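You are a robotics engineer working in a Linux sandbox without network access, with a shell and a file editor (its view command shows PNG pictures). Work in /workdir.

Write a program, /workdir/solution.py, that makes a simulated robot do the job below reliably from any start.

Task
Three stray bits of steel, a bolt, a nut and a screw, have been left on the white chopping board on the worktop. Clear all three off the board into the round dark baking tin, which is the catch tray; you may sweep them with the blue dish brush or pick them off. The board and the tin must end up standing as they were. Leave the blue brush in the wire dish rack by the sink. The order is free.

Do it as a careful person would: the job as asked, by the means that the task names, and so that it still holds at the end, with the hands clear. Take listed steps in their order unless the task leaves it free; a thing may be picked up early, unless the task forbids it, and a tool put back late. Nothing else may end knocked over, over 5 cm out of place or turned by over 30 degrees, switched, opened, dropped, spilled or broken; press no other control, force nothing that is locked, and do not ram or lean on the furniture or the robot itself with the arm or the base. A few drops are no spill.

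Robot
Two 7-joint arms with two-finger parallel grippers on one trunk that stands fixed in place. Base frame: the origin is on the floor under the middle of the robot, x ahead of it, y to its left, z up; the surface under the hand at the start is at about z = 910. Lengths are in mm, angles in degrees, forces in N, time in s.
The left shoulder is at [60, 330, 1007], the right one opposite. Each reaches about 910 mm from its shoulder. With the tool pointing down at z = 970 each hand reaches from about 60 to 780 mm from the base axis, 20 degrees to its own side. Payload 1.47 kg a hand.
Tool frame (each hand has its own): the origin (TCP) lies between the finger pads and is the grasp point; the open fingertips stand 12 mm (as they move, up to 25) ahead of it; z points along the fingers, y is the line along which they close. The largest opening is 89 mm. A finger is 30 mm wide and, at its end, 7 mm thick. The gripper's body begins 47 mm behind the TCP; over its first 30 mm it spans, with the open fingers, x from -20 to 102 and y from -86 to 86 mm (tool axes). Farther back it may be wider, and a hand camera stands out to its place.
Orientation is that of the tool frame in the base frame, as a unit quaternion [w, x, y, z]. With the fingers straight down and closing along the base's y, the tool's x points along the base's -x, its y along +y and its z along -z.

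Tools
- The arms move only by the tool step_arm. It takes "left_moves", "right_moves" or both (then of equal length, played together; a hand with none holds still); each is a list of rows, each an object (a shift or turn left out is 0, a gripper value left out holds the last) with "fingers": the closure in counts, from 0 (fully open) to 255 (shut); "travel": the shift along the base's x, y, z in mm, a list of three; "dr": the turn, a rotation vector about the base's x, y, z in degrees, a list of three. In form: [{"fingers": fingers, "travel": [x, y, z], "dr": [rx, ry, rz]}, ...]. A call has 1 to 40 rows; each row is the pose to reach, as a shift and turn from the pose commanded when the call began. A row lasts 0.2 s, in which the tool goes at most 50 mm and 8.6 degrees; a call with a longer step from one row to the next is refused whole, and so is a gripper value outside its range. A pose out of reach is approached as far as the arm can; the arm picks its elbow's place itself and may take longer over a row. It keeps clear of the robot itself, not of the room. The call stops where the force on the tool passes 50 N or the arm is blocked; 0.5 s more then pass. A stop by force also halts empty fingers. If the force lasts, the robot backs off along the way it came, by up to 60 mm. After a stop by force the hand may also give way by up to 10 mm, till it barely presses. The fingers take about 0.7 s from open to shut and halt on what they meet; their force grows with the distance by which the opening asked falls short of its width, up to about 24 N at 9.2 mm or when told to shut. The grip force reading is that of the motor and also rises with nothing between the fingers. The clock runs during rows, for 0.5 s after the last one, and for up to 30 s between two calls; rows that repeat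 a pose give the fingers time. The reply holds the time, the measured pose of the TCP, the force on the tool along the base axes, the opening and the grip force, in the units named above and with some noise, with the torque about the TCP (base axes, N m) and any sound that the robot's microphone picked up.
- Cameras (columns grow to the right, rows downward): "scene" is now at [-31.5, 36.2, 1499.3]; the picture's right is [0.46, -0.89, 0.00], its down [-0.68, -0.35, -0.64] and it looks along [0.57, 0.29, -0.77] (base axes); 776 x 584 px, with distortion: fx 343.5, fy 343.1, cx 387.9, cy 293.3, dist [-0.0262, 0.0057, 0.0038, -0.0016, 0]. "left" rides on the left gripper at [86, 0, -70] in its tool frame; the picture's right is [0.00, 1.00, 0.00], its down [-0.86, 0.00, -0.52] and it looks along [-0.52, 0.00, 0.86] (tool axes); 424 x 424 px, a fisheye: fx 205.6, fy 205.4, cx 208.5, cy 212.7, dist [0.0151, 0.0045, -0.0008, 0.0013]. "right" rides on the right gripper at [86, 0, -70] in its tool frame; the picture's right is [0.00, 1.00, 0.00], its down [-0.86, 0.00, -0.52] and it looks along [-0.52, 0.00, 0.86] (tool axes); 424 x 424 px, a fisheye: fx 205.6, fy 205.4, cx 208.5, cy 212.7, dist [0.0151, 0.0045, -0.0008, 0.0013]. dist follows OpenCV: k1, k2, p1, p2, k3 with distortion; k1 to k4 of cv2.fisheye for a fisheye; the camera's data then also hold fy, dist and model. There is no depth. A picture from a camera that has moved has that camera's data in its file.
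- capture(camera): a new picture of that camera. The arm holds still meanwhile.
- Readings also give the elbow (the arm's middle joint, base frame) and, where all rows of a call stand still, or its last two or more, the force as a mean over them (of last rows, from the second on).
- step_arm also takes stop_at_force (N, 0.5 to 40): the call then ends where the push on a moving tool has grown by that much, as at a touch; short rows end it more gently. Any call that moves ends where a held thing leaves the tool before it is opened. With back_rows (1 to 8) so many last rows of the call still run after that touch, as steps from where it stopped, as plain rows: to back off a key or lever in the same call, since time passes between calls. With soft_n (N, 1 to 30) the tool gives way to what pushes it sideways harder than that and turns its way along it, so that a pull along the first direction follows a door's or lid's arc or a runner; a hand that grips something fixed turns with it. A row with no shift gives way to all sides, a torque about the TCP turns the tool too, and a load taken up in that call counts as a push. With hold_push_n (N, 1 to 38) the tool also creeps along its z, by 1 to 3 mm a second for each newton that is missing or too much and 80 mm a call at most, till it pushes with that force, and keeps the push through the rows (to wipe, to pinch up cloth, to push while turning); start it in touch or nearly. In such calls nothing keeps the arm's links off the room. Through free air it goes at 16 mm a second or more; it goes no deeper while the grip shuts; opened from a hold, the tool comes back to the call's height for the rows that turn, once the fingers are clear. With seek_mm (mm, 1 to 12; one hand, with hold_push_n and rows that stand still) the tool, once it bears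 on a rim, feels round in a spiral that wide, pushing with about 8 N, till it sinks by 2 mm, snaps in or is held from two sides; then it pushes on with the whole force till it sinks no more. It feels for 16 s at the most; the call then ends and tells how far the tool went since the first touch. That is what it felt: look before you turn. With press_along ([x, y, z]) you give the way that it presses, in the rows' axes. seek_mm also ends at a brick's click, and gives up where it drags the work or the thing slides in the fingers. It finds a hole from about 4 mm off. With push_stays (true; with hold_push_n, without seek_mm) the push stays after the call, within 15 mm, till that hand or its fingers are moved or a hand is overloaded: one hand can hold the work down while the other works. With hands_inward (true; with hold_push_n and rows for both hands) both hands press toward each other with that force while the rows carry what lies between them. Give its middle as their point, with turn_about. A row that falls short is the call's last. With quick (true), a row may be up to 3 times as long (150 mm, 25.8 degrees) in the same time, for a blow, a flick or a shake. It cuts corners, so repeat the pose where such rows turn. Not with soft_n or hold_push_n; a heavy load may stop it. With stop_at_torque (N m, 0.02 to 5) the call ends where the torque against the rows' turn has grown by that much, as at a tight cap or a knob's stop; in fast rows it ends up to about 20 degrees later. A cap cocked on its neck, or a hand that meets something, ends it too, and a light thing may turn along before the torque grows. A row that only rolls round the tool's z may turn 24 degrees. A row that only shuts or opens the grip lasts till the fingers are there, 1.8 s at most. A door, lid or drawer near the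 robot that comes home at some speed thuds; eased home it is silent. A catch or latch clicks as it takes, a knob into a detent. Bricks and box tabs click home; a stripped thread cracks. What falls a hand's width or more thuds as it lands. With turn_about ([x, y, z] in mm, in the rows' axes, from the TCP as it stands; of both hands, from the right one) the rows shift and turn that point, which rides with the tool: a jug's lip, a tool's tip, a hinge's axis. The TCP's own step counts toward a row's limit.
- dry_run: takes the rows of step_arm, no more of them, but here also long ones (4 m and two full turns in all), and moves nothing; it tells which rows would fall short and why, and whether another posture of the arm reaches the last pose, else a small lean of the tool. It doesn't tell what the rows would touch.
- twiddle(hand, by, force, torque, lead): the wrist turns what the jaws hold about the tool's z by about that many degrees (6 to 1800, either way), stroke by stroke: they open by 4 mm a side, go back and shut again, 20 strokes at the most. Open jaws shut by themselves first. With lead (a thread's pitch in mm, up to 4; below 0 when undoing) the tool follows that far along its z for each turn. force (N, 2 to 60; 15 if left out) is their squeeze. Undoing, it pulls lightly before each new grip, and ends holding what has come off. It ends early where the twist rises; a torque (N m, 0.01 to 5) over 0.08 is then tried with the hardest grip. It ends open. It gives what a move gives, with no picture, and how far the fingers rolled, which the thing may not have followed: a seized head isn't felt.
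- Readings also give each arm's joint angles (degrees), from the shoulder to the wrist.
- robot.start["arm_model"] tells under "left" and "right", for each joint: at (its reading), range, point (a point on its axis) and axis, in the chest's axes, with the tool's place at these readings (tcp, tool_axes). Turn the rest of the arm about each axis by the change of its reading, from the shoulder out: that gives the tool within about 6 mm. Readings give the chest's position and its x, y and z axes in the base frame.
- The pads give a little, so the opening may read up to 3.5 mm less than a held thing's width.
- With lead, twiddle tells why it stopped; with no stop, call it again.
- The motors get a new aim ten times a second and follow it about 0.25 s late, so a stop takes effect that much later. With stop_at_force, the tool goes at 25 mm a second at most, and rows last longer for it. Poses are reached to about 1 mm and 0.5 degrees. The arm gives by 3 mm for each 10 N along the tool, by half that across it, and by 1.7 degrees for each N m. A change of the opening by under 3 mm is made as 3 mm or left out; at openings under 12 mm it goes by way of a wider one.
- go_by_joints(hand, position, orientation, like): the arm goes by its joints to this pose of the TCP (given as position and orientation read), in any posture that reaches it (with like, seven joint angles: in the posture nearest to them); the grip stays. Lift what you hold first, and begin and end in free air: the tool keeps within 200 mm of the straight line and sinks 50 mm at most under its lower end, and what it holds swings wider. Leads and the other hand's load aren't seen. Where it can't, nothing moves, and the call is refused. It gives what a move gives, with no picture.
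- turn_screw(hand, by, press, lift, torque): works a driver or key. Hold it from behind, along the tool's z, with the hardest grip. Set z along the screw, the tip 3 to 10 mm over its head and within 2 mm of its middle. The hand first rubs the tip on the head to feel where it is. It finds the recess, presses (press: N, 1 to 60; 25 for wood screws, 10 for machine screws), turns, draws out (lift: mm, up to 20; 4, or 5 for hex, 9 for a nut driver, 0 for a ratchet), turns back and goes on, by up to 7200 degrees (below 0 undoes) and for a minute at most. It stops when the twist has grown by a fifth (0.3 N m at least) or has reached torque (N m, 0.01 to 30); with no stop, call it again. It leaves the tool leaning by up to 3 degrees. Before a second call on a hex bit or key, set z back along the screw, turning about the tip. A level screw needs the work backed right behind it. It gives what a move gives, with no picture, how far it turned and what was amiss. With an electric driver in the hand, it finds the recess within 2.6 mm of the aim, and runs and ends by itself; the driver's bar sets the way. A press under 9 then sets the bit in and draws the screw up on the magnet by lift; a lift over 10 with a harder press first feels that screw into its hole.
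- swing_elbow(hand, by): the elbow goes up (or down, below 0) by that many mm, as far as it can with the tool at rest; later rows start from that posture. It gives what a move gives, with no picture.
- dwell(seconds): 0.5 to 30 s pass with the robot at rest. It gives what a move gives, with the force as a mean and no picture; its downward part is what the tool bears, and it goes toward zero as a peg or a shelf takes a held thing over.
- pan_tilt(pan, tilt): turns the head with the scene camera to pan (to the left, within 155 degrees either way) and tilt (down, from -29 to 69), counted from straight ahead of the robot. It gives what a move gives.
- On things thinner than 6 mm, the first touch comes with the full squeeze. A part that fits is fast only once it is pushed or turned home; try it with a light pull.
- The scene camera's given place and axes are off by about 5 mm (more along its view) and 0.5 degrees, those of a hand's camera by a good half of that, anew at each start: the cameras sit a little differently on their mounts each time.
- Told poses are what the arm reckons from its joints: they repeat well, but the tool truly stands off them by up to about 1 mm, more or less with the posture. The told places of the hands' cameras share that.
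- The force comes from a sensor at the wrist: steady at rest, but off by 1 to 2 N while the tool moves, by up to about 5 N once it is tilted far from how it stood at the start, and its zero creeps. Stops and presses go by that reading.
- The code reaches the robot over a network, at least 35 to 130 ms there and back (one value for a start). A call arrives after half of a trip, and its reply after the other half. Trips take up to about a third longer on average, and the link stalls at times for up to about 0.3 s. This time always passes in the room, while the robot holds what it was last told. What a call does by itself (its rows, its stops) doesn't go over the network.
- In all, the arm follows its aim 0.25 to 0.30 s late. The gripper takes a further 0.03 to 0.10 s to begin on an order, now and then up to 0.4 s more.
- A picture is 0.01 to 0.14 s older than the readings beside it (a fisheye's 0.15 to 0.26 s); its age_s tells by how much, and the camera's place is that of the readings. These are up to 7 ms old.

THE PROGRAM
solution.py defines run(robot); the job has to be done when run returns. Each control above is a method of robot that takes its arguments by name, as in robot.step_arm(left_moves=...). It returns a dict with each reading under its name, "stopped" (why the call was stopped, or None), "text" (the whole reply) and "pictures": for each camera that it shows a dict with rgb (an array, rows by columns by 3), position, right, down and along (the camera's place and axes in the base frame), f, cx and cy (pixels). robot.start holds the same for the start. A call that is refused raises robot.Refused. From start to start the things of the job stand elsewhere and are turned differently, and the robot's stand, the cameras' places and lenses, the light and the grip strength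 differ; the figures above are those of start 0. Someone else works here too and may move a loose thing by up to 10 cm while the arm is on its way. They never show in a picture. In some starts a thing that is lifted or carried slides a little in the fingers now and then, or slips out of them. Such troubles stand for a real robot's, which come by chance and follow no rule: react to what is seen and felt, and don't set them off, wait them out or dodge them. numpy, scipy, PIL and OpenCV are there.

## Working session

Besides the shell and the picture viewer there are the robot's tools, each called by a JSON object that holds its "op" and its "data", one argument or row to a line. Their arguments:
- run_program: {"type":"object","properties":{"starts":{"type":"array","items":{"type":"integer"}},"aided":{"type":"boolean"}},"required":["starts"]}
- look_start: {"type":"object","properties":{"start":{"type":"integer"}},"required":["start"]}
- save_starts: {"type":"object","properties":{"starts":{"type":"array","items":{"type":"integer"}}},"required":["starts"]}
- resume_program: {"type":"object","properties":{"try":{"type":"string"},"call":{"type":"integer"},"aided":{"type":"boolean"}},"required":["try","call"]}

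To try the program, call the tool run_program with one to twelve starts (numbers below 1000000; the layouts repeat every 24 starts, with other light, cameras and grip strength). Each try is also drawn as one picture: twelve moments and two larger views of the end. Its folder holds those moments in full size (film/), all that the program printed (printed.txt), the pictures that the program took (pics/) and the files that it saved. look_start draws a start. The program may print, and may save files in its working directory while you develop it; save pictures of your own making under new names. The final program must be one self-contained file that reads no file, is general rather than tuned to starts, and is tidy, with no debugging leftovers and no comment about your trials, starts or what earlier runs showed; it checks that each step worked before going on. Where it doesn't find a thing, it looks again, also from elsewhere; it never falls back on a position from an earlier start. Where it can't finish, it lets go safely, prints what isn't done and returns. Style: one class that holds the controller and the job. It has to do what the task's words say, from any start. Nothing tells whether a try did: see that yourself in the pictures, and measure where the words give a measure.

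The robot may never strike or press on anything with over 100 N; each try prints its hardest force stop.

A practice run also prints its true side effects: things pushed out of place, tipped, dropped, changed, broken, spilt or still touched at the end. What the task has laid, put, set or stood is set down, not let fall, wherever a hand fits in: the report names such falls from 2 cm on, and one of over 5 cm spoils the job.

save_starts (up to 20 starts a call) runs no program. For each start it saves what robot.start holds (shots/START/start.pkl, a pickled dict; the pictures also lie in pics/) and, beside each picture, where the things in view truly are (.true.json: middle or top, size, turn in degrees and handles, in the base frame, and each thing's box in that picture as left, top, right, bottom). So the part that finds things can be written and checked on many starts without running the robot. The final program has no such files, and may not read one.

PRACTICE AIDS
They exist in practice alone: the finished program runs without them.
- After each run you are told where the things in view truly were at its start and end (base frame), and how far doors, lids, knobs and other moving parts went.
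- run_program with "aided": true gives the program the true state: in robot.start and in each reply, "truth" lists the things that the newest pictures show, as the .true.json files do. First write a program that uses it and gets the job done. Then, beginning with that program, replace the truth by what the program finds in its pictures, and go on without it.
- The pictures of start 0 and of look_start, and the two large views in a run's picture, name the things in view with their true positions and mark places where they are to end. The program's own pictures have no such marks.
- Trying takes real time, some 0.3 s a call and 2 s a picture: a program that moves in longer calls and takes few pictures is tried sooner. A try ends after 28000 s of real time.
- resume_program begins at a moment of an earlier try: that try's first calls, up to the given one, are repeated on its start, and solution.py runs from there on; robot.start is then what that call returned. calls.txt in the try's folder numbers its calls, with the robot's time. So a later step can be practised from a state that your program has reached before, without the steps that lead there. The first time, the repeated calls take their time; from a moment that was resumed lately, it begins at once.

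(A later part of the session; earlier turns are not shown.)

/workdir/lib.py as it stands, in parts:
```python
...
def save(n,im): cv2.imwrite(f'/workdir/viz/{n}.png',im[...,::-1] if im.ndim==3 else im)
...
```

{"op": "run_program", "data": {
  "starts": [200,201,202,203,204,205,206,207,208,209,210,211]
}}

```text
start 200: the program ran to its end; ended at 174 s after 113 calls; force stops 0; side effects: none; picture: runs/041_start200/film.png
truly, at the start (base frame, mm): bolt middle [445.0, 320.0, 926.0], turned -90.0 degrees; sandwich tin middle [420.0, 41.0, 933.0], turned -166.0 degrees; steel nut middle [365.0, 320.0, 924.0], turned -90.0 degrees; steel screw middle [405.0, 250.0, 925.0], turned -90.0 degrees; dish brush middle [431.0, 478.0, 930.0], turned -23.0 degrees; dish rack top [490.0, 730.0, 941.0], turned 0.0 degrees; kitchen roll middle [655.0, 486.0, 1043.0], turned -90.0 degrees; chopping board middle [405.0, 290.0, 915.0], turned 0.0 degrees; dishwasher start button middle [304.0, 95.0, 794.0], slid to -0.0 (shut 0.0, open 3.0); dishwasher programme button middle [304.0, 151.0, 794.0], slid to -0.0 (shut 0.0, open 3.0); kitchen roll holder middle [670.0, 475.0, 1084.0], turned -90.0 degrees; front left burner cap middle [465.0, -270.0, 940.0], turned -90.0 degrees; front left pan support middle [465.0, -270.0, 938.0], turned -90.0 degrees; dish rack middle [481.0, 794.0, 973.0], turned 0.0 degrees; oven function knob middle [295.0, -230.0, 792.0], turned to 0.0 degrees (shut 0.0, open 180.0)
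truly, at the end (base frame, mm): bolt middle [385.0, 25.0, 919.0], turned -129.0 degrees; sandwich tin middle [420.0, 41.0, 933.0], turned -166.0 degrees; steel nut middle [432.0, 30.0, 917.0], turned -127.0 degrees; steel screw middle [422.0, 78.0, 918.0], turned -129.0 degrees; dish brush middle [499.0, 735.0, 961.0], turned 0.0 degrees; chopping board middle [405.0, 290.0, 915.0], turned 0.0 degrees; gas hob front left knob middle [360.0, -440.0, 929.0], turned to 0.0 degrees (shut 0.0, open 160.0); gas hob back left knob middle [360.0, -506.0, 929.0], turned to 0.0 degrees (shut 0.0, open 160.0); front left burner cap middle [465.0, -270.0, 940.0], turned -90.0 degrees; front left pan support middle [465.0, -270.0, 938.0], turned -90.0 degrees; kitchen roll middle [655.0, 486.0, 1043.0], turned -90.0 degrees; gas hob back right knob middle [360.0, -572.0, 929.0], turned to 0.0 degrees (shut 0.0, open 160.0); kitchen roll holder middle [670.0, 475.0, 1084.0], turned -90.0 degrees; oven temperature knob middle [295.0, -405.0, 792.0], turned to 0.0 degrees (shut 0.0, open 260.0); gas hob front right knob middle [360.0, -638.0, 929.0], turned to 0.0 degrees (shut 0.0, open 160.0); oven function knob middle [295.0, -230.0, 792.0], turned to 0.0 degrees (shut 0.0, open 180.0)
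truly, parts that move: dishwasher start button slides from 0 (shut) to 3 (open) mm: -0 at the start, -0 to -0 on the way, -0 at the end; dishwasher programme button slides from 0 (shut) to 3 (open) mm: -0 at the start, -0 to -0 on the way, -0 at the end; oven function knob turns from 0 (shut) to 180 (open) degrees: 0 at the start, 0 to 0 on the way, 0 at the end; gas hob front left knob turns from 0 (shut) to 160 (open) degrees: 0 at the start, 0 to 0 on the way, 0 at the end; gas hob back left knob turns from 0 (shut) to 160 (open) degrees: 0 at the start, 0 to 0 on the way, 0 at the end; gas hob back right knob turns from 0 (shut) to 160 (open) degrees: 0 at the start, 0 to 0 on the way, 0 at the end; oven temperature knob turns from 0 (shut) to 260 (open) degrees: 0 at the start, 0 to 0 on the way, 0 at the end; gas hob front right knob turns from 0 (shut) to 160 (open) degrees: 0 at the start, 0 to 0 on the way, 0 at the end

start 201: the program ran to its end; ended at 176 s after 113 calls; force stops 0; side effects: none; picture: runs/041_start201/film.png
truly, at the start (base frame, mm): bolt middle [598.0, 320.0, 926.0], turned -90.0 degrees; sandwich tin middle [497.0, -20.0, 933.0], turned -177.0 degrees; steel nut middle [518.0, 320.0, 924.0], turned -90.0 degrees; steel screw middle [558.0, 250.0, 925.0], turned -90.0 degrees; dish brush middle [469.0, 499.0, 930.0], turned -17.0 degrees; dish rack top [540.0, 730.0, 941.0], turned 0.0 degrees; dishwasher start button middle [354.0, 95.0, 794.0], slid to -0.0 (shut 0.0, open 3.0); dishwasher programme button middle [354.0, 151.0, 794.0], slid to -0.0 (shut 0.0, open 3.0); front left burner cap middle [515.0, -270.0, 940.0], turned -90.0 degrees; front left pan support middle [515.0, -270.0, 938.0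], turned -90.0 degrees; chopping board middle [558.0, 290.0, 915.0], turned 0.0 degrees; oven function knob middle [345.0, -230.0, 792.0], turned to 0.0 degrees (shut 0.0, open 180.0)
truly, at the end (base frame, mm): bolt middle [462.0, -39.0, 919.0], turned -129.0 degrees; sandwich tin middle [497.0, -20.0, 933.0], turned -177.0 degrees; steel nut middle [499.0, 19.0, 917.0], turned -127.0 degrees; steel screw middle [513.0, -32.0, 918.0], turned -128.0 degrees; dish brush middle [549.0, 736.0, 961.0], turned 0.0 degrees; gas hob front left knob middle [410.0, -440.0, 929.0], turned to 0.0 degrees (shut 0.0, open 160.0); chopping board middle [558.0, 290.0, 915.0], turned 0.0 degrees; gas hob back left knob middle [410.0, -506.0, 929.0], turned to 0.0 degrees (shut 0.0, open 160.0); front left burner cap middle [515.0, -270.0, 940.0], turned -90.0 degrees; front left pan support middle [515.0, -270.0, 938.0], turned -90.0 degrees; gas hob back right knob middle [410.0, -572.0, 929.0], turned to 0.0 degrees (shut 0.0, open 160.0); oven temperature knob middle [345.0, -405.0, 792.0], turned to 0.0 degrees (shut 0.0, open 260.0); dishwasher power button middle [354.0, 406.0, 794.0], slid to -0.0 (shut 0.0, open 3.0); oven function knob middle [345.0, -230.0, 792.0], turned to 0.0 degrees (shut 0.0, open 180.0); dishwasher programme button middle [354.0, 151.0, 794.0], slid to -0.0 (shut 0.0, open 3.0); front right burner cap middle [570.0, -560.0, 940.0], turned -90.0 degrees
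truly, parts that move: dishwasher start button slides from 0 (shut) to 3 (open) mm: -0 at the start, -0 to -0 on the way, -0 at the end; dishwasher programme button slides from 0 (shut) to 3 (open) mm: -0 at the start, -0 to -0 on the way, -0 at the end; oven function knob turns from 0 (shut) to 180 (open) degrees: 0 at the start, 0 to 0 on the way, 0 at the end; gas hob front left knob turns from 0 (shut) to 160 (open) degrees: 0 at the start, 0 to 0 on the way, 0 at the end; gas hob back left knob turns from 0 (shut) to 160 (open) degrees: 0 at the start, 0 to 0 on the way, 0 at the end; gas hob back right knob turns from 0 (shut) to 160 (open) degrees: 0 at the start, 0 to 0 on the way, 0 at the end; oven temperature knob turns from 0 (shut) to 260 (open) degrees: 0 at the start, 0 to 0 on the way, 0 at the end; gas hob front right knob turns from 0 (shut) to 160 (open) degrees: 0 at the start, 0 to 0 on the way, 0 at the end

start 202: the program ran to its end; ended at 162 s after 109 calls; force stops 0; side effects: none; picture: runs/041_start202/film.png
truly, at the start (base frame, mm): bolt middle [507.0, 270.0, 926.0], turned -90.0 degrees; sandwich tin middle [470.0, -10.0, 933.0], turned 43.0 degrees; steel nut middle [427.0, 270.0, 924.0], turned -90.0 degrees; steel screw middle [467.0, 200.0, 925.0], turned -90.0 degrees; dish brush middle [497.0, 441.0, 930.0], turned -27.0 degrees; dish rack top [540.0, 680.0, 941.0], turned 0.0 degrees; chopping board middle [467.0, 240.0, 915.0], turned 0.0 degrees; dishwasher start button middle [354.0, 45.0, 794.0], slid to -0.0 (shut 0.0, open 3.0); dishwasher programme button middle [354.0, 101.0, 794.0], slid to -0.0 (shut 0.0, open 3.0); kitchen roll middle [717.0, 436.0, 1043.0], turned -90.0 degrees
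truly, at the end (base frame, mm): bolt middle [434.0, -25.0, 919.0], turned -130.0 degrees; sandwich tin middle [470.0, -10.0, 933.0], turned 43.0 degrees; steel nut middle [470.0, 28.0, 917.0], turned -119.0 degrees; steel screw middle [486.0, -27.0, 918.0], turned -130.0 degrees; dish brush middle [545.0, 692.0, 961.0], turned -1.0 degrees; chopping board middle [467.0, 240.0, 915.0], turned 0.0 degrees; gas hob front left knob middle [410.0, -490.0, 929.0], turned to 0.0 degrees (shut 0.0, open 160.0); front left burner cap middle [515.0, -320.0, 940.0], turned -90.0 degrees; front left pan support middle [515.0, -320.0, 938.0], turned -90.0 degrees; gas hob back left knob middle [410.0, -556.0, 929.0], turned to 0.0 degrees (shut 0.0, open 160.0); kitchen roll middle [717.0, 436.0, 1043.0], turned -90.0 degrees; dishwasher power button middle [354.0, 356.0, 794.0], slid to -0.0 (shut 0.0, open 3.0); oven function knob middle [345.0, -280.0, 792.0], turned to 0.0 degrees (shut 0.0, open 180.0); oven temperature knob middle [345.0, -455.0, 792.0], turned to 0.0 degrees (shut 0.0, open 260.0); kitchen roll holder middle [732.0, 425.0, 1084.0], turned -90.0 degrees; gas hob front right knob middle [410.0, -688.0, 929.0], turned to 0.0 degrees (shut 0.0, open 160.0)
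truly, parts that move: dishwasher start button slides from 0 (shut) to 3 (open) mm: -0 at the start, -0 to -0 on the way, -0 at the end; dishwasher programme button slides from 0 (shut) to 3 (open) mm: -0 at the start, -0 to -0 on the way, -0 at the end; gas hob front left knob turns from 0 (shut) to 160 (open) degrees: 0 at the start, 0 to 0 on the way, 0 at the end; gas hob back left knob turns from 0 (shut) to 160 (open) degrees: 0 at the start, 0 to 0 on the way, 0 at the end; oven function knob turns from 0 (shut) to 180 (open) degrees: 0 at the start, 0 to 0 on the way, 0 at the end; gas hob back right knob turns from 0 (shut) to 160 (open) degrees: 0 at the start, 0 to 0 on the way, 0 at the end; oven temperature knob turns from 0 (shut) to 260 (open) degrees: 0 at the start, 0 to 0 on the way, 0 at the end; gas hob front right knob turns from 0 (shut) to 160 (open) degrees: 0 at the start, 0 to 0 on the way, 0 at the end

start 203: the program ran to its end; ended at 176 s after 119 calls; force stops 0; side effects: none; picture: runs/041_start203/film.png
truly, at the start (base frame, mm): bolt middle [557.0, 320.0, 926.0], turned -90.0 degrees; sandwich tin middle [545.0, 49.0, 933.0], turned 97.0 degrees; steel nut middle [477.0, 320.0, 924.0], turned -90.0 degrees; steel screw middle [517.0, 250.0, 925.0], turned -90.0 degrees; dish brush middle [545.0, 435.0, 930.0], turned 2.0 degrees; dish rack top [590.0, 730.0, 941.0], turned 0.0 degrees; dishwasher start button middle [404.0, 95.0, 794.0], slid to -0.0 (shut 0.0, open 3.0); dishwasher programme button middle [404.0, 151.0, 794.0], slid to -0.0 (shut 0.0, open 3.0); chopping board middle [517.0, 290.0, 915.0], turned 0.0 degrees
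truly, at the end (base frame, mm): bolt middle [514.0, 30.0, 919.0], turned -120.0 degrees; sandwich tin middle [545.0, 49.0, 933.0], turned 97.0 degrees; steel nut middle [559.0, 41.0, 917.0], turned -126.0 degrees; steel screw middle [543.0, 87.0, 918.0], turned -120.0 degrees; dish brush middle [593.0, 743.0, 961.0], turned 0.0 degrees; chopping board middle [517.0, 290.0, 915.0], turned 0.0 degrees; gas hob front left knob middle [460.0, -440.0, 929.0], turned to 0.0 degrees (shut 0.0, open 160.0); gas hob back left knob middle [460.0, -506.0, 929.0], turned to 0.0 degrees (shut 0.0, open 160.0); gas hob back right knob middle [460.0, -572.0, 929.0], turned to 0.0 degrees (shut 0.0, open 160.0); front left burner cap middle [565.0, -270.0, 940.0], turned -90.0 degrees; dishwasher power button middle [404.0, 406.0, 794.0], slid to -0.0 (shut 0.0, open 3.0); front left pan support middle [565.0, -270.0, 938.0], turned -90.0 degrees; oven temperature knob middle [395.0, -405.0, 792.0], turned to 0.0 degrees (shut 0.0, open 260.0); oven function knob middle [395.0, -230.0, 792.0], turned to 0.0 degrees (shut 0.0, open 180.0); dishwasher programme button middle [404.0, 151.0, 794.0], slid to -0.0 (shut 0.0, open 3.0); kitchen roll middle [767.0, 486.0, 1043.0], turned -90.0 degrees
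truly, parts that move: dishwasher start button slides from 0 (shut) to 3 (open) mm: -0 at the start, -0 to -0 on the way, -0 at the end; dishwasher programme button slides from 0 (shut) to 3 (open) mm: -0 at the start, -0 to -0 on the way, -0 at the end; gas hob front left knob turns from 0 (shut) to 160 (open) degrees: 0 at the start, 0 to 0 on the way, 0 at the end; gas hob back left knob turns from 0 (shut) to 160 (open) degrees: 0 at the start, 0 to 0 on the way, 0 at the end; gas hob back right knob turns from 0 (shut) to 160 (open) degrees: 0 at the start, 0 to 0 on the way, 0 at the end; oven temperature knob turns from 0 (shut) to 260 (open) degrees: 0 at the start, 0 to 0 on the way, 0 at the end; oven function knob turns from 0 (shut) to 180 (open) degrees: 0 at the start, 0 to 0 on the way, 0 at the end; gas hob front right knob turns from 0 (shut) to 160 (open) degrees: 0 at the start, 0 to 0 on the way, 0 at the end

start 204: the program ran to its end; ended at 181 s after 111 calls; force stops 0; side effects: none; picture: runs/041_start204/film.png
truly, at the start (base frame, mm): bolt middle [550.0, 224.0, 926.0], turned -90.0 degrees; sandwich tin middle [617.0, -48.0, 933.0], turned -168.0 degrees; steel nut middle [470.0, 224.0, 924.0], turned -90.0 degrees; steel screw middle [510.0, 154.0, 925.0], turned -90.0 degrees; dish brush middle [543.0, 394.0, 930.0], turned -148.0 degrees; dish rack top [540.0, 680.0, 941.0], turned 0.0 degrees; chopping board middle [510.0, 194.0, 915.0], turned 0.0 degrees; dishwasher start button middle [354.0, 45.0, 794.0], slid to -0.0 (shut 0.0, open 3.0); dishwasher programme button middle [354.0, 101.0, 794.0], slid to -0.0 (shut 0.0, open 3.0); front left burner cap middle [515.0, -320.0, 940.0], turned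 -90.0 degrees; front left pan support middle [515.0, -320.0, 938.0], turned -90.0 degrees
truly, at the end (base frame, mm): bolt middle [588.0, -70.0, 919.0], turned -124.0 degrees; sandwich tin middle [617.0, -48.0, 933.0], turned -168.0 degrees; steel nut middle [619.0, -13.0, 917.0], turned -108.0 degrees; dish brush middle [548.0, 689.0, 961.0], turned 179.0 degrees; chopping board middle [510.0, 194.0, 915.0], turned 0.0 degrees; gas hob front left knob middle [410.0, -490.0, 929.0], turned to 0.0 degrees (shut 0.0, open 160.0); front left burner cap middle [515.0, -320.0, 940.0], turned -90.0 degrees; front left pan support middle [515.0, -320.0, 938.0], turned -90.0 degrees; gas hob back left knob middle [410.0, -556.0, 929.0], turned to 0.0 degrees (shut 0.0, open 160.0); oven function knob middle [345.0, -280.0, 792.0], turned to 0.0 degrees (shut 0.0, open 180.0); kitchen roll middle [760.0, 390.0, 1043.0], turned -90.0 degrees; oven temperature knob middle [345.0, -455.0, 792.0], turned to 0.0 degrees (shut 0.0, open 260.0); kitchen roll holder middle [775.0, 379.0, 1084.0], turned -90.0 degrees; gas hob front right knob middle [410.0, -688.0, 929.0], turned to 0.0 degrees (shut 0.0, open 160.0); dishwasher programme button middle [354.0, 101.0, 794.0], slid to -0.0 (shut 0.0, open 3.0); front right burner cap middle [570.0, -610.0, 940.0], turned -90.0 degrees
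truly, parts that move: dishwasher start button slides from 0 (shut) to 3 (open) mm: -0 at the start, -0 to -0 on the way, -0 at the end; dishwasher programme button slides from 0 (shut) to 3 (open) mm: -0 at the start, -0 to -0 on the way, -0 at the end; gas hob front left knob turns from 0 (shut) to 160 (open) degrees: 0 at the start, 0 to 0 on the way, 0 at the end; gas hob back left knob turns from 0 (shut) to 160 (open) degrees: 0 at the start, 0 to 0 on the way, 0 at the end; oven function knob turns from 0 (shut) to 180 (open) degrees: 0 at the start, 0 to 0 on the way, 0 at the end; gas hob back right knob turns from 0 (shut) to 160 (open) degrees: 0 at the start, 0 to 0 on the way, 0 at the end; oven temperature knob turns from 0 (shut) to 260 (open) degrees: 0 at the start, 0 to 0 on the way, 0 at the end; gas hob front right knob turns from 0 (shut) to 160 (open) degrees: 0 at the start, 0 to 0 on the way, 0 at the end

start 205: the program ran to its end; ended at 164 s after 111 calls; force stops 0; side effects: none; picture: runs/041_start205/film.png
truly, at the start (base frame, mm): bolt middle [500.0, 223.0, 926.0], turned -90.0 degrees; sandwich tin middle [538.0, -43.0, 933.0], turned -104.0 degrees; steel nut middle [420.0, 223.0, 924.0], turned -90.0 degrees; steel screw middle [460.0, 153.0, 925.0], turned -90.0 degrees; dish brush middle [401.0, 452.0, 930.0], turned 7.0 degrees; dish rack top [490.0, 680.0, 941.0], turned 0.0 degrees; chopping board middle [460.0, 193.0, 915.0], turned 0.0 degrees; dishwasher start button middle [304.0, 45.0, 794.0], slid to -0.0 (shut 0.0, open 3.0); dishwasher programme button middle [304.0, 101.0, 794.0], slid to -0.0 (shut 0.0, open 3.0); front left burner cap middle [465.0, -320.0, 940.0], turned -90.0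 degrees; front left pan support middle [465.0, -320.0, 938.0], turned -90.0 degrees
truly, at the end (base frame, mm): bolt middle [501.0, -52.0, 919.0], turned -127.0 degrees; sandwich tin middle [538.0, -43.0, 933.0], turned -104.0 degrees; steel nut middle [541.0, -2.0, 917.0], turned -105.0 degrees; steel screw middle [558.0, -57.0, 918.0], turned -128.0 degrees; dish brush middle [492.0, 692.0, 961.0], turned 0.0 degrees; gas hob front left knob middle [360.0, -490.0, 929.0], turned to 0.0 degrees (shut 0.0, open 160.0); chopping board middle [460.0, 193.0, 915.0], turned 0.0 degrees; front left burner cap middle [465.0, -320.0, 940.0], turned -90.0 degrees; front left pan support middle [465.0, -320.0, 938.0], turned -90.0 degrees; gas hob back left knob middle [360.0, -556.0, 929.0], turned to 0.0 degrees (shut 0.0, open 160.0); kitchen roll middle [710.0, 389.0, 1043.0], turned -90.0 degrees; gas hob back right knob middle [360.0, -622.0, 929.0], turned to 0.0 degrees (shut 0.0, open 160.0); oven function knob middle [295.0, -280.0, 792.0], turned to 0.0 degrees (shut 0.0, open 180.0); kitchen roll holder middle [725.0, 378.0, 1084.0], turned -90.0 degrees; oven temperature knob middle [295.0, -455.0, 792.0], turned to 0.0 degrees (shut 0.0, open 260.0); gas hob front right knob middle [360.0, -688.0, 929.0], turned to 0.0 degrees (shut 0.0, open 160.0)
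truly, parts that move: dishwasher start button slides from 0 (shut) to 3 (open) mm: -0 at the start, -0 to -0 on the way, -0 at the end; dishwasher programme button slides from 0 (shut) to 3 (open) mm: -0 at the start, -0 to -0 on the way, -0 at the end; gas hob front left knob turns from 0 (shut) to 160 (open) degrees: 0 at the start, 0 to 0 on the way, 0 at the end; gas hob back left knob turns from 0 (shut) to 160 (open) degrees: 0 at the start, 0 to 0 on the way, 0 at the end; gas hob back right knob turns from 0 (shut) to 160 (open) degrees: 0 at the start, 0 to 0 on the way, 0 at the end; oven function knob turns from 0 (shut) to 180 (open) degrees: 0 at the start, 0 to 0 on the way, 0 at the end; oven temperature knob turns from 0 (shut) to 260 (open) degrees: 0 at the start, 0 to 0 on the way, 0 at the end; tap lever turns from 0 (shut) to 60 (open) degrees: -0 at the start, -0 to -0 on the way, -0 at the end

start 206: the program ran to its end; ended at 157 s after 109 calls; force stops 0; side effects: none; picture: runs/041_start206/film.png
truly, at the start (base frame, mm): bolt middle [561.0, 270.0, 926.0], turned -90.0 degrees; sandwich tin middle [528.0, -4.0, 933.0], turned -16.0 degrees; steel nut middle [481.0, 270.0, 924.0], turned -90.0 degrees; dish brush middle [495.0, 469.0, 930.0], turned 3.0 degrees; dish rack top [490.0, 680.0, 941.0], turned 0.0 degrees; dish rack middle [481.0, 744.0, 973.0], turned 0.0 degrees; tap spout middle [189.0, 905.0, 1185.0], turned to 0.0 degrees (shut 0.0, open 100.0); dishwasher start button middle [304.0, 45.0, 794.0], slid to -0.0 (shut 0.0, open 3.0); tap lever middle [305.0, 900.0, 992.0], turned to -0.0 degrees (shut 0.0, open 60.0); chopping board middle [521.0, 240.0, 915.0], turned 0.0 degrees; dishwasher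 programme button middle [304.0, 101.0, 794.0], slid to -0.0 (shut 0.0, open 3.0)
truly, at the end (base frame, mm): bolt middle [493.0, -23.0, 919.0], turned -126.0 degrees; sandwich tin middle [528.0, -4.0, 933.0], turned -16.0 degrees; steel nut middle [528.0, 39.0, 917.0], turned -114.0 degrees; steel screw middle [550.0, -13.0, 918.0], turned -125.0 degrees; dish brush middle [490.0, 691.0, 961.0], turned -2.0 degrees; chopping board middle [521.0, 240.0, 915.0], turned 0.0 degrees; gas hob front left knob middle [360.0, -490.0, 929.0], turned to 0.0 degrees (shut 0.0, open 160.0); front left burner cap middle [465.0, -320.0, 940.0], turned -90.0 degrees; front left pan support middle [465.0, -320.0, 938.0], turned -90.0 degrees; gas hob back left knob middle [360.0, -556.0, 929.0], turned to 0.0 degrees (shut 0.0, open 160.0); kitchen roll middle [771.0, 436.0, 1043.0], turned -90.0 degrees; gas hob back right knob middle [360.0, -622.0, 929.0], turned to 0.0 degrees (shut 0.0, open 160.0); kitchen roll holder middle [786.0, 425.0, 1084.0], turned -90.0 degrees; dishwasher programme button middle [304.0, 101.0, 794.0], slid to -0.0 (shut 0.0, open 3.0); oven function knob middle [295.0, -280.0, 792.0], turned to 0.0 degrees (shut 0.0, open 180.0)
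truly, parts that move: tap spout turns from 0 (shut) to 100 (open) degrees: 0 at the start, 0 to 0 on the way, 0 at the end; dishwasher start button slides from 0 (shut) to 3 (open) mm: -0 at the start, -0 to -0 on the way, -0 at the end; tap lever turns from 0 (shut) to 60 (open) degrees: -0 at the start, -0 to -0 on the way, -0 at the end; dishwasher programme button slides from 0 (shut) to 3 (open) mm: -0 at the start, -0 to -0 on the way, -0 at the end; gas hob front left knob turns from 0 (shut) to 160 (open) degrees: 0 at the start, 0 to 0 on the way, 0 at the end; gas hob back left knob turns from 0 (shut) to 160 (open) degrees: 0 at the start, 0 to 0 on the way, 0 at the end; gas hob back right knob turns from 0 (shut) to 160 (open) degrees: 0 at the start, 0 to 0 on the way, 0 at the end; oven function knob turns from 0 (shut) to 180 (open) degrees: 0 at the start, 0 to 0 on the way, 0 at the end

start 207: the program ran to its end; ended at 192 s after 128 calls; force stops 0; side effects: none; picture: runs/041_start207/film.png
truly, at the start (base frame, mm): bolt middle [628.0, 320.0, 926.0], turned -90.0 degrees; sandwich tin middle [487.0, 28.0, 933.0], turned 152.0 degrees; steel nut middle [548.0, 320.0, 924.0], turned -90.0 degrees; steel screw middle [588.0, 250.0, 925.0], turned -90.0 degrees; dish brush middle [628.0, 486.0, 930.0], turned 16.0 degrees; dish rack top [590.0, 730.0, 941.0], turned 0.0 degrees; dishwasher start button middle [404.0, 95.0, 794.0], slid to -0.0 (shut 0.0, open 3.0); dishwasher programme button middle [404.0, 151.0, 794.0], slid to -0.0 (shut 0.0, open 3.0); dishwasher power button middle [404.0, 406.0, 794.0], slid to -0.0 (shut 0.0, open 3.0); chopping board middle [588.0, 290.0, 915.0], turned 0.0 degrees
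truly, at the end (base frame, mm): bolt middle [457.0, 6.0, 919.0], turned -126.0 degrees; sandwich tin middle [487.0, 28.0, 933.0], turned 153.0 degrees; steel nut middle [485.0, 64.0, 917.0], turned -124.0 degrees; steel screw middle [499.0, 15.0, 918.0], turned 54.0 degrees; dish brush middle [600.0, 737.0, 961.0], turned 0.0 degrees; chopping board middle [588.0, 290.0, 915.0], turned 0.0 degrees; gas hob front left knob middle [460.0, -440.0, 929.0], turned to 0.0 degrees (shut 0.0, open 160.0); gas hob back left knob middle [460.0, -506.0, 929.0], turned to 0.0 degrees (shut 0.0, open 160.0); gas hob back right knob middle [460.0, -572.0, 929.0], turned to 0.0 degrees (shut 0.0, open 160.0); front left burner cap middle [565.0, -270.0, 940.0], turned -90.0 degrees; dishwasher power button middle [404.0, 406.0, 794.0], slid to -0.0 (shut 0.0, open 3.0); front left pan support middle [565.0, -270.0, 938.0], turned -90.0 degrees; oven temperature knob middle [395.0, -405.0, 792.0], turned to 0.0 degrees (shut 0.0, open 260.0); oven function knob middle [395.0, -230.0, 792.0], turned to 0.0 degrees (shut 0.0, open 180.0); dishwasher programme button middle [404.0, 151.0, 794.0], slid to -0.0 (shut 0.0, open 3.0); dishwasher start button middle [404.0, 95.0, 794.0], slid to -0.0 (shut 0.0, open 3.0)
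truly, parts that move: dishwasher start button slides from 0 (shut) to 3 (open) mm: -0 at the start, -0 to -0 on the way, -0 at the end; dishwasher programme button slides from 0 (shut) to 3 (open) mm: -0 at the start, -0 to -0 on the way, -0 at the end; dishwasher power button slides from 0 (shut) to 3 (open) mm: -0 at the start, -0 to -0 on the way, -0 at the end; gas hob front left knob turns from 0 (shut) to 160 (open) degrees: 0 at the start, 0 to 0 on the way, 0 at the end; gas hob back left knob turns from 0 (shut) to 160 (open) degrees: 0 at the start, 0 to 0 on the way, 0 at the end; gas hob back right knob turns from 0 (shut) to 160 (open) degrees: 0 at the start, 0 to 0 on the way, 0 at the end; oven temperature knob turns from 0 (shut) to 260 (open) degrees: 0 at the start, 0 to 0 on the way, 0 at the end; oven function knob turns from 0 (shut) to 180 (open) degrees: 0 at the start, 0 to 0 on the way, 0 at the end

start 208: the program ran to its end; ended at 170 s after 107 calls; force stops 0; side effects: none; picture: runs/041_start208/film.png
truly, at the start (base frame, mm): bolt middle [545.0, 270.0, 926.0], turned -90.0 degrees; sandwich tin middle [616.0, -24.0, 933.0], turned -177.0 degrees; steel nut middle [465.0, 270.0, 924.0], turned -90.0 degrees; steel screw middle [505.0, 200.0, 925.0], turned -90.0 degrees; dish brush middle [505.0, 420.0, 930.0], turned 0.0 degrees; dish rack top [590.0, 680.0, 941.0], turned 0.0 degrees; chopping board middle [505.0, 240.0, 915.0], turned 0.0 degrees; dishwasher start button middle [404.0, 45.0, 794.0], slid to -0.0 (shut 0.0, open 3.0); dishwasher programme button middle [404.0, 101.0, 794.0], slid to -0.0 (shut 0.0, open 3.0); kitchen roll middle [755.0, 436.0, 1043.0], turned -90.0 degrees;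 dish rack middle [581.0, 744.0, 973.0], turned 0.0 degrees; tap spout middle [289.0, 905.0, 1185.0], turned to 0.0 degrees (shut 0.0, open 100.0)
truly, at the end (base frame, mm): bolt middle [588.0, -39.0, 919.0], turned -122.0 degrees; sandwich tin middle [616.0, -24.0, 933.0], turned -176.0 degrees; steel nut middle [610.0, 14.0, 917.0], turned -112.0 degrees; steel screw middle [632.0, -38.0, 918.0], turned -123.0 degrees; dish brush middle [598.0, 698.0, 961.0], turned 1.0 degrees; chopping board middle [505.0, 240.0, 915.0], turned 0.0 degrees; gas hob front left knob middle [460.0, -490.0, 929.0], turned to 0.0 degrees (shut 0.0, open 160.0); gas hob back left knob middle [460.0, -556.0, 929.0], turned to 0.0 degrees (shut 0.0, open 160.0); front left burner cap middle [565.0, -320.0, 940.0], turned -90.0 degrees; dishwasher power button middle [404.0, 356.0, 794.0], slid to -0.0 (shut 0.0, open 3.0); front left pan support middle [565.0, -320.0, 938.0], turned -90.0 degrees; kitchen roll middle [755.0, 436.0, 1043.0], turned -90.0 degrees; oven function knob middle [395.0, -280.0, 792.0], turned to 0.0 degrees (shut 0.0, open 180.0); oven temperature knob middle [395.0, -455.0, 792.0], turned to 0.0 degrees (shut 0.0, open 260.0); kitchen roll holder middle [770.0, 425.0, 1084.0], turned -90.0 degrees; dishwasher programme button middle [404.0, 101.0, 794.0], slid to -0.0 (shut 0.0, open 3.0)
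truly, parts that move: dishwasher start button slides from 0 (shut) to 3 (open) mm: -0 at the start, -0 to -0 on the way, -0 at the end; dishwasher programme button slides from 0 (shut) to 3 (open) mm: -0 at the start, -0 to -0 on the way, -0 at the end; tap spout turns from 0 (shut) to 100 (open) degrees: 0 at the start, 0 to 0 on the way, 0 at the end; gas hob front left knob turns from 0 (shut) to 160 (open) degrees: 0 at the start, 0 to 0 on the way, 0 at the end; gas hob back left knob turns from 0 (shut) to 160 (open) degrees: 0 at the start, 0 to 0 on the way, 0 at the end; oven function knob turns from 0 (shut) to 180 (open) degrees: 0 at the start, 0 to 0 on the way, 0 at the end; oven temperature knob turns from 0 (shut) to 260 (open) degrees: 0 at the start, 0 to 0 on the way, 0 at the end; gas hob back right knob turns from 0 (shut) to 160 (open) degrees: 0 at the start, 0 to 0 on the way, 0 at the end

start 209: the program ran to its end; ended at 197 s after 130 calls; force stops 0; side effects: none; picture: runs/041_start209/film.png
truly, at the start (base frame, mm): bolt middle [550.0, 200.0, 926.0], turned -90.0 degrees; sandwich tin middle [490.0, -60.0, 933.0], turned -90.0 degrees; steel nut middle [470.0, 200.0, 924.0], turned -90.0 degrees; steel screw middle [510.0, 130.0, 925.0], turned -90.0 degrees; dish brush middle [488.0, 434.0, 930.0], turned -3.0 degrees; dish rack top [540.0, 680.0, 941.0], turned 0.0 degrees; dish rack middle [531.0, 744.0, 973.0], turned 0.0 degrees; chopping board middle [510.0, 170.0, 915.0], turned 0.0 degrees; kitchen roll middle [760.0, 366.0, 1043.0], turned -90.0 degrees; dishwasher power button middle [354.0, 356.0, 794.0], slid to -0.0 (shut 0.0, open 3.0); dishwasher start button middle [354.0, 45.0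, 794.0], slid to -0.0 (shut 0.0, open 3.0); tap spout middle [239.0, 905.0, 1185.0], turned to 0.0 degrees (shut 0.0, open 100.0)
truly, at the end (base frame, mm): bolt middle [454.0, -74.0, 919.0], turned -133.0 degrees; sandwich tin middle [490.0, -60.0, 933.0], turned -90.0 degrees; steel nut middle [495.0, -20.0, 917.0], turned -112.0 degrees; steel screw middle [507.0, -74.0, 918.0], turned -132.0 degrees; dish brush middle [539.0, 686.0, 961.0], turned 0.0 degrees; chopping board middle [510.0, 170.0, 915.0], turned 0.0 degrees; dishwasher power button middle [354.0, 356.0, 794.0], slid to -0.0 (shut 0.0, open 3.0); gas hob front left knob middle [410.0, -490.0, 929.0], turned to 0.0 degrees (shut 0.0, open 160.0); kitchen roll middle [760.0, 366.0, 1043.0], turned -90.0 degrees; front left burner cap middle [515.0, -320.0, 940.0], turned -90.0 degrees; front left pan support middle [515.0, -320.0, 938.0], turned -90.0 degrees; gas hob back left knob middle [410.0, -556.0, 929.0], turned to 0.0 degrees (shut 0.0, open 160.0); kitchen roll holder middle [775.0, 355.0, 1084.0], turned -90.0 degrees; dishwasher programme button middle [354.0, 101.0, 794.0], slid to -0.0 (shut 0.0, open 3.0); gas hob back right knob middle [410.0, -622.0, 929.0], turned to 0.0 degrees (shut 0.0, open 160.0)
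truly, parts that move: dishwasher power button slides from 0 (shut) to 3 (open) mm: -0 at the start, -0 to -0 on the way, -0 at the end; dishwasher start button slides from 0 (shut) to 3 (open) mm: -0 at the start, -0 to -0 on the way, -0 at the end; tap spout turns from 0 (shut) to 100 (open) degrees: 0 at the start, 0 to 0 on the way, 0 at the end; gas hob front left knob turns from 0 (shut) to 160 (open) degrees: 0 at the start, 0 to 0 on the way, 0 at the end; gas hob back left knob turns from 0 (shut) to 160 (open) degrees: 0 at the start, 0 to 0 on the way, 0 at the end; gas hob back right knob turns from 0 (shut) to 160 (open) degrees: 0 at the start, 0 to 0 on the way, 0 at the end; tap lever turns from 0 (shut) to 60 (open) degrees: -0 at the start, -0 to -0 on the way, -0 at the end; dishwasher programme button slides from 0 (shut) to 3 (open) mm: -0 at the start, -0 to -0 on the way, -0 at the end

start 210: the program ran to its end; ended at 163 s after 109 calls; force stops 0; side effects: none; picture: runs/041_start210/film.png
truly, at the start (base frame, mm): bolt middle [495.0, 320.0, 926.0], turned -90.0 degrees; sandwich tin middle [555.0, -5.0, 933.0], turned 108.0 degrees; steel nut middle [415.0, 320.0, 924.0], turned -90.0 degrees; steel screw middle [455.0, 250.0, 925.0], turned -90.0 degrees; dish brush middle [475.0, 508.0, 930.0], turned 174.0 degrees; dish rack top [540.0, 730.0, 941.0], turned 0.0 degrees; chopping board middle [455.0, 290.0, 915.0], turned 0.0 degrees; kitchen roll middle [705.0, 486.0, 1043.0], turned -90.0 degrees; dishwasher power button middle [354.0, 406.0, 794.0], slid to -0.0 (shut 0.0, open 3.0); kitchen roll holder middle [720.0, 475.0, 1084.0], turned -90.0 degrees; dishwasher start button middle [354.0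, 95.0, 794.0], slid to -0.0 (shut 0.0, open 3.0); dish rack middle [531.0, 794.0, 973.0], turned 0.0 degrees; dishwasher programme button middle [354.0, 151.0, 794.0], slid to -0.0 (shut 0.0, open 3.0); front left burner cap middle [515.0, -270.0, 940.0], turned -90.0 degrees; front left pan support middle [515.0, -270.0, 938.0], turned -90.0 degrees
truly, at the end (base frame, mm): bolt middle [528.0, -27.0, 919.0], turned -124.0 degrees; sandwich tin middle [555.0, -5.0, 933.0], turned 108.0 degrees; steel nut middle [566.0, -21.0, 917.0], turned -120.0 degrees; steel screw middle [553.0, 27.0, 918.0], turned -125.0 degrees; dish brush middle [558.0, 736.0, 961.0], turned -180.0 degrees; chopping board middle [455.0, 290.0, 915.0], turned 0.0 degrees; gas hob front left knob middle [410.0, -440.0, 929.0], turned to 0.0 degrees (shut 0.0, open 160.0); gas hob back left knob middle [410.0, -506.0, 929.0], turned to 0.0 degrees (shut 0.0, open 160.0); kitchen roll middle [705.0, 486.0, 1043.0], turned -90.0 degrees; front left burner cap middle [515.0, -270.0, 940.0], turned -90.0 degrees; front left pan support middle [515.0, -270.0, 938.0], turned -90.0 degrees; dishwasher power button middle [354.0, 406.0, 794.0], slid to -0.0 (shut 0.0, open 3.0); gas hob back right knob middle [410.0, -572.0, 929.0], turned to 0.0 degrees (shut 0.0, open 160.0); kitchen roll holder middle [720.0, 475.0, 1084.0], turned -90.0 degrees; dishwasher programme button middle [354.0, 151.0, 794.0], slid to -0.0 (shut 0.0, open 3.0); oven temperature knob middle [345.0, -405.0, 792.0], turned to 0.0 degrees (shut 0.0, open 260.0)
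truly, parts that move: dishwasher power button slides from 0 (shut) to 3 (open) mm: -0 at the start, -0 to -0 on the way, -0 at the end; dishwasher start button slides from 0 (shut) to 3 (open) mm: -0 at the start, -0 to -0 on the way, -0 at the end; dishwasher programme button slides from 0 (shut) to 3 (open) mm: -0 at the start, -0 to -0 on the way, -0 at the end; gas hob front left knob turns from 0 (shut) to 160 (open) degrees: 0 at the start, 0 to 0 on the way, 0 at the end; gas hob back left knob turns from 0 (shut) to 160 (open) degrees: 0 at the start, 0 to 0 on the way, 0 at the end; gas hob back right knob turns from 0 (shut) to 160 (open) degrees: 0 at the start, 0 to 0 on the way, 0 at the end; oven temperature knob turns from 0 (shut) to 260 (open) degrees: 0 at the start, 0 to 0 on the way, 0 at the end; tap lever turns from 0 (shut) to 60 (open) degrees: -0 at the start, -0 to -0 on the way, -0 at the end

start 211: the program ran to its end; ended at 195 s after 136 calls; force stops 0; side effects: none; picture: runs/041_start211/film.png
truly, at the start (base frame, mm): bolt middle [525.0, 270.0, 926.0], turned -90.0 degrees; sandwich tin middle [519.0, 19.0, 933.0], turned -10.0 degrees; steel nut middle [445.0, 270.0, 924.0], turned -90.0 degrees; steel screw middle [485.0, 200.0, 925.0], turned -90.0 degrees; dish brush middle [485.0, 420.0, 929.0], turned 0.0 degrees; dish rack top [590.0, 680.0, 941.0], turned 0.0 degrees; chopping board middle [485.0, 240.0, 915.0], turned 0.0 degrees; dishwasher start button middle [404.0, 45.0, 794.0], slid to -0.0 (shut 0.0, open 3.0); dishwasher programme button middle [404.0, 101.0, 794.0], slid to -0.0 (shut 0.0, open 3.0); tap spout middle [289.0, 905.0, 1185.0], turned to 0.0 degrees (shut 0.0,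 open 100.0)
truly, at the end (base frame, mm): bolt middle [484.0, 2.0, 919.0], turned -124.0 degrees; sandwich tin middle [519.0, 19.0, 933.0], turned -10.0 degrees; steel nut middle [514.0, 58.0, 917.0], turned -115.0 degrees; steel screw middle [537.0, 3.0, 918.0], turned -124.0 degrees; dish brush middle [595.0, 692.0, 961.0], turned 1.0 degrees; chopping board middle [485.0, 240.0, 915.0], turned 0.0 degrees; gas hob front left knob middle [460.0, -490.0, 929.0], turned to 0.0 degrees (shut 0.0, open 160.0); kitchen roll middle [735.0, 436.0, 1043.0], turned -90.0 degrees; dishwasher power button middle [404.0, 356.0, 794.0], slid to -0.0 (shut 0.0, open 3.0); gas hob back left knob middle [460.0, -556.0, 929.0], turned to 0.0 degrees (shut 0.0, open 160.0); front left burner cap middle [565.0, -320.0, 940.0], turned -90.0 degrees; front left pan support middle [565.0, -320.0, 938.0], turned -90.0 degrees; kitchen roll holder middle [750.0, 425.0, 1084.0], turned -90.0 degrees; gas hob back right knob middle [460.0, -622.0, 929.0], turned to 0.0 degrees (shut 0.0, open 160.0); oven function knob middle [395.0, -280.0, 792.0], turned to 0.0 degrees (shut 0.0, open 180.0); dishwasher programme button middle [404.0, 101.0, 794.0], slid to -0.0 (shut 0.0, open 3.0)
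truly, parts that move: dishwasher start button slides from 0 (shut) to 3 (open) mm: -0 at the start, -0 to -0 on the way, -0 at the end; dishwasher programme button slides from 0 (shut) to 3 (open) mm: -0 at the start, -0 to -0 on the way, -0 at the end; tap spout turns from 0 (shut) to 100 (open) degrees: 0 at the start, 0 to 0 on the way, 0 at the end; gas hob front left knob turns from 0 (shut) to 160 (open) degrees: 0 at the start, 0 to 0 on the way, 0 at the end; gas hob back left knob turns from 0 (shut) to 160 (open) degrees: 0 at the start, 0 to 0 on the way, 0 at the end; gas hob back right knob turns from 0 (shut) to 160 (open) degrees: 0 at the start, 0 to 0 on the way, 0 at the end; oven function knob turns from 0 (shut) to 180 (open) degrees: 0 at the start, 0 to 0 on the way, 0 at the end; oven temperature knob turns from 0 (shut) to 260 (open) degrees: 0 at the start, 0 to 0 on the way, 0 at the end
```

```bash
cd /workdir && cmp core.py solution.py && for d in runs/041_*; do echo "$d: [$(cat $d/printed.txt)]"; done; ls runs/041_start204 runs/041_start204/pics runs/041_start204/film
```

```text
runs/041_start200: []
runs/041_start201: []
runs/041_start202: []
runs/041_start203: []
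runs/041_start204: []
runs/041_start205: []
runs/041_start206: []
runs/041_start207: []
runs/041_start208: []
runs/041_start209: []
runs/041_start210: []
runs/041_start211: []
runs/041_start204:
calls.txt
film
film.png
pics
printed.txt
solution.py

runs/041_start204/film:
00_0s.png
01_18s.png
02_35s.png
03_56s.png
04_70s.png
05_82s.png
06_99s.png
07_111s.png
08_126s.png
09_142s.png
10_167s.png
11_181s.png

runs/041_start204/pics:
000_left.json
000_left.png
000_right.json
000_right.png
000_scene.json
000_scene.png
004_left.json
004_left.png
006_left.json
006_left.png
008_left.json
008_left.png
011_left.json
011_left.png
017_left.json
017_left.png
024_left.json
024_left.png
026_left.json
026_left.png
028_left.json
028_left.png
030_left.json
030_left.png
040_left.json
040_left.png
042_left.json
042_left.png
045_left.json
045_left.png
047_left.json
047_left.png
050_left.json
050_left.png
052_left.json
052_left.png
054_left.json
054_left.png
061_left.json
061_left.png
063_left.json
063_left.png
066_left.json
066_left.png
075_left.json
075_left.png
082_left.json
082_left.png
084_left.json
084_left.png
087_left.json
087_left.png
089_left.json
089_left.png
098_left.json
098_left.png
105_left.json
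105_left.png
107_left.json
107_left.png
109_left.json
109_left.png
112_left.json
112_left.png
120_left.json
120_left.png
127_left.json
127_left.png
129_left.json
129_left.png
131_left.json
131_left.png
```

View /workdir/runs/041_start204/film.png

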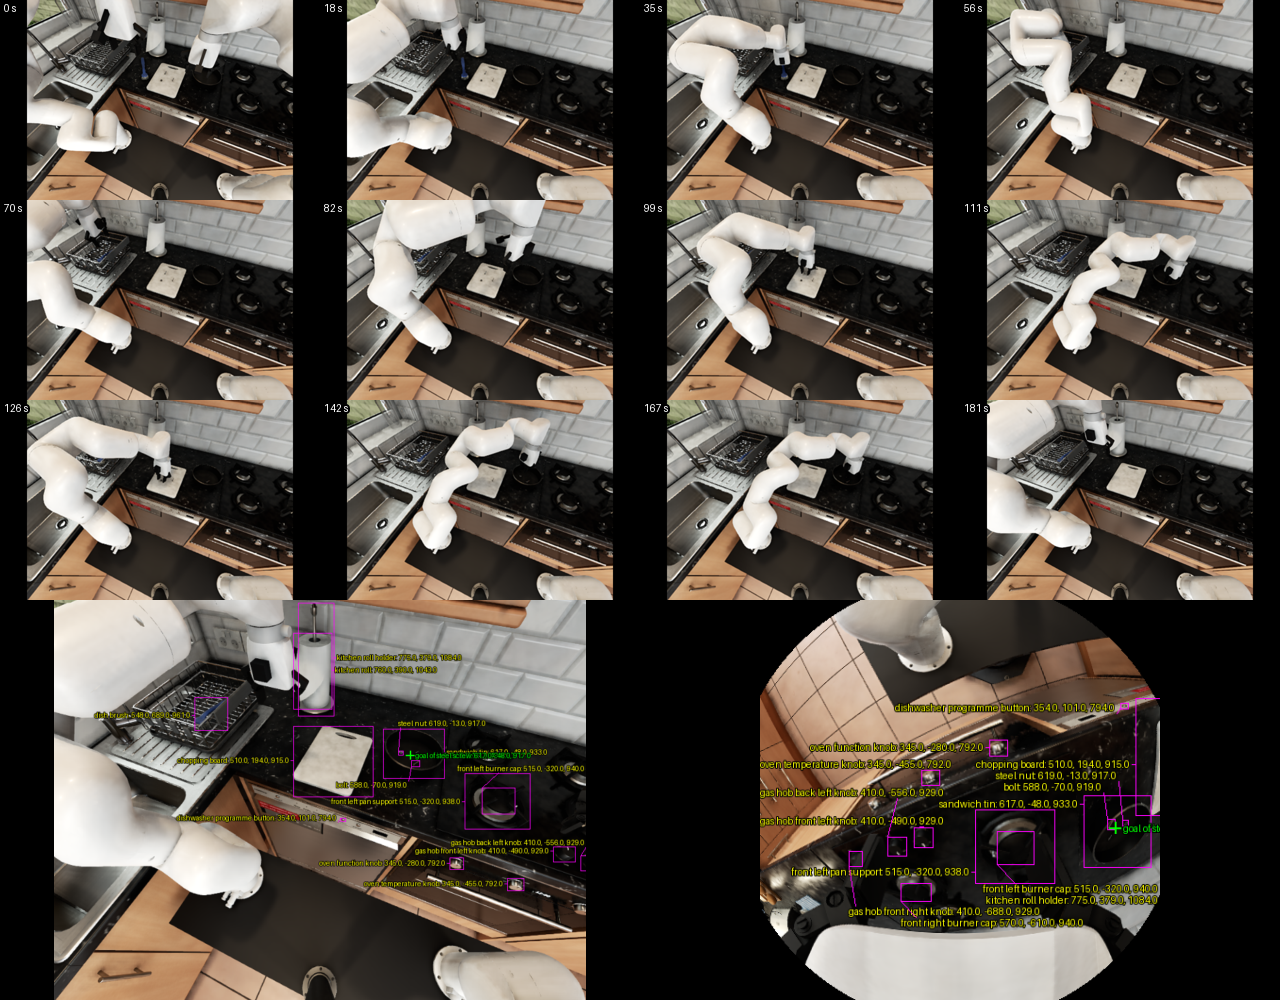

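```bash
cd /workdir && python - <<'E'
from PIL import Image
ims=[Image.open(f'runs/041_start204/pics/{n}_left.png').resize((848,848),Image.LANCZOS) for n in ('127','129')]
o=Image.new('RGB',(1696,848)); [o.paste(im,(848*i,0)) for i,im in enumerate(ims)]; o.save('check204.png')
E
tail -25 runs/041_start204/calls.txt | cut -c1-160
```

```text
87 145.8 s capture
88 147.3 s step_arm
89 147.4 s capture
90 150.0 s step_arm
91 150.2 s capture
92 151.7 s step_arm
93 154.1 s step_arm
94 156.1 s step_arm
95 157.6 s step_arm
96 158.9 s step_arm
97 161.8 s step_arm
98 161.9 s capture
99 165.5 s step_arm
100 167.2 s step_arm
101 168.3 s step_arm
102 169.6 s step_arm
103 171.0 s step_arm
104 171.1 s capture
105 173.3 s step_arm
106 173.4 s capture
107 174.9 s step_arm
108 175.0 s capture
109 177.6 s step_arm
110 179.1 s step_arm
111 180.6 s step_arm
```

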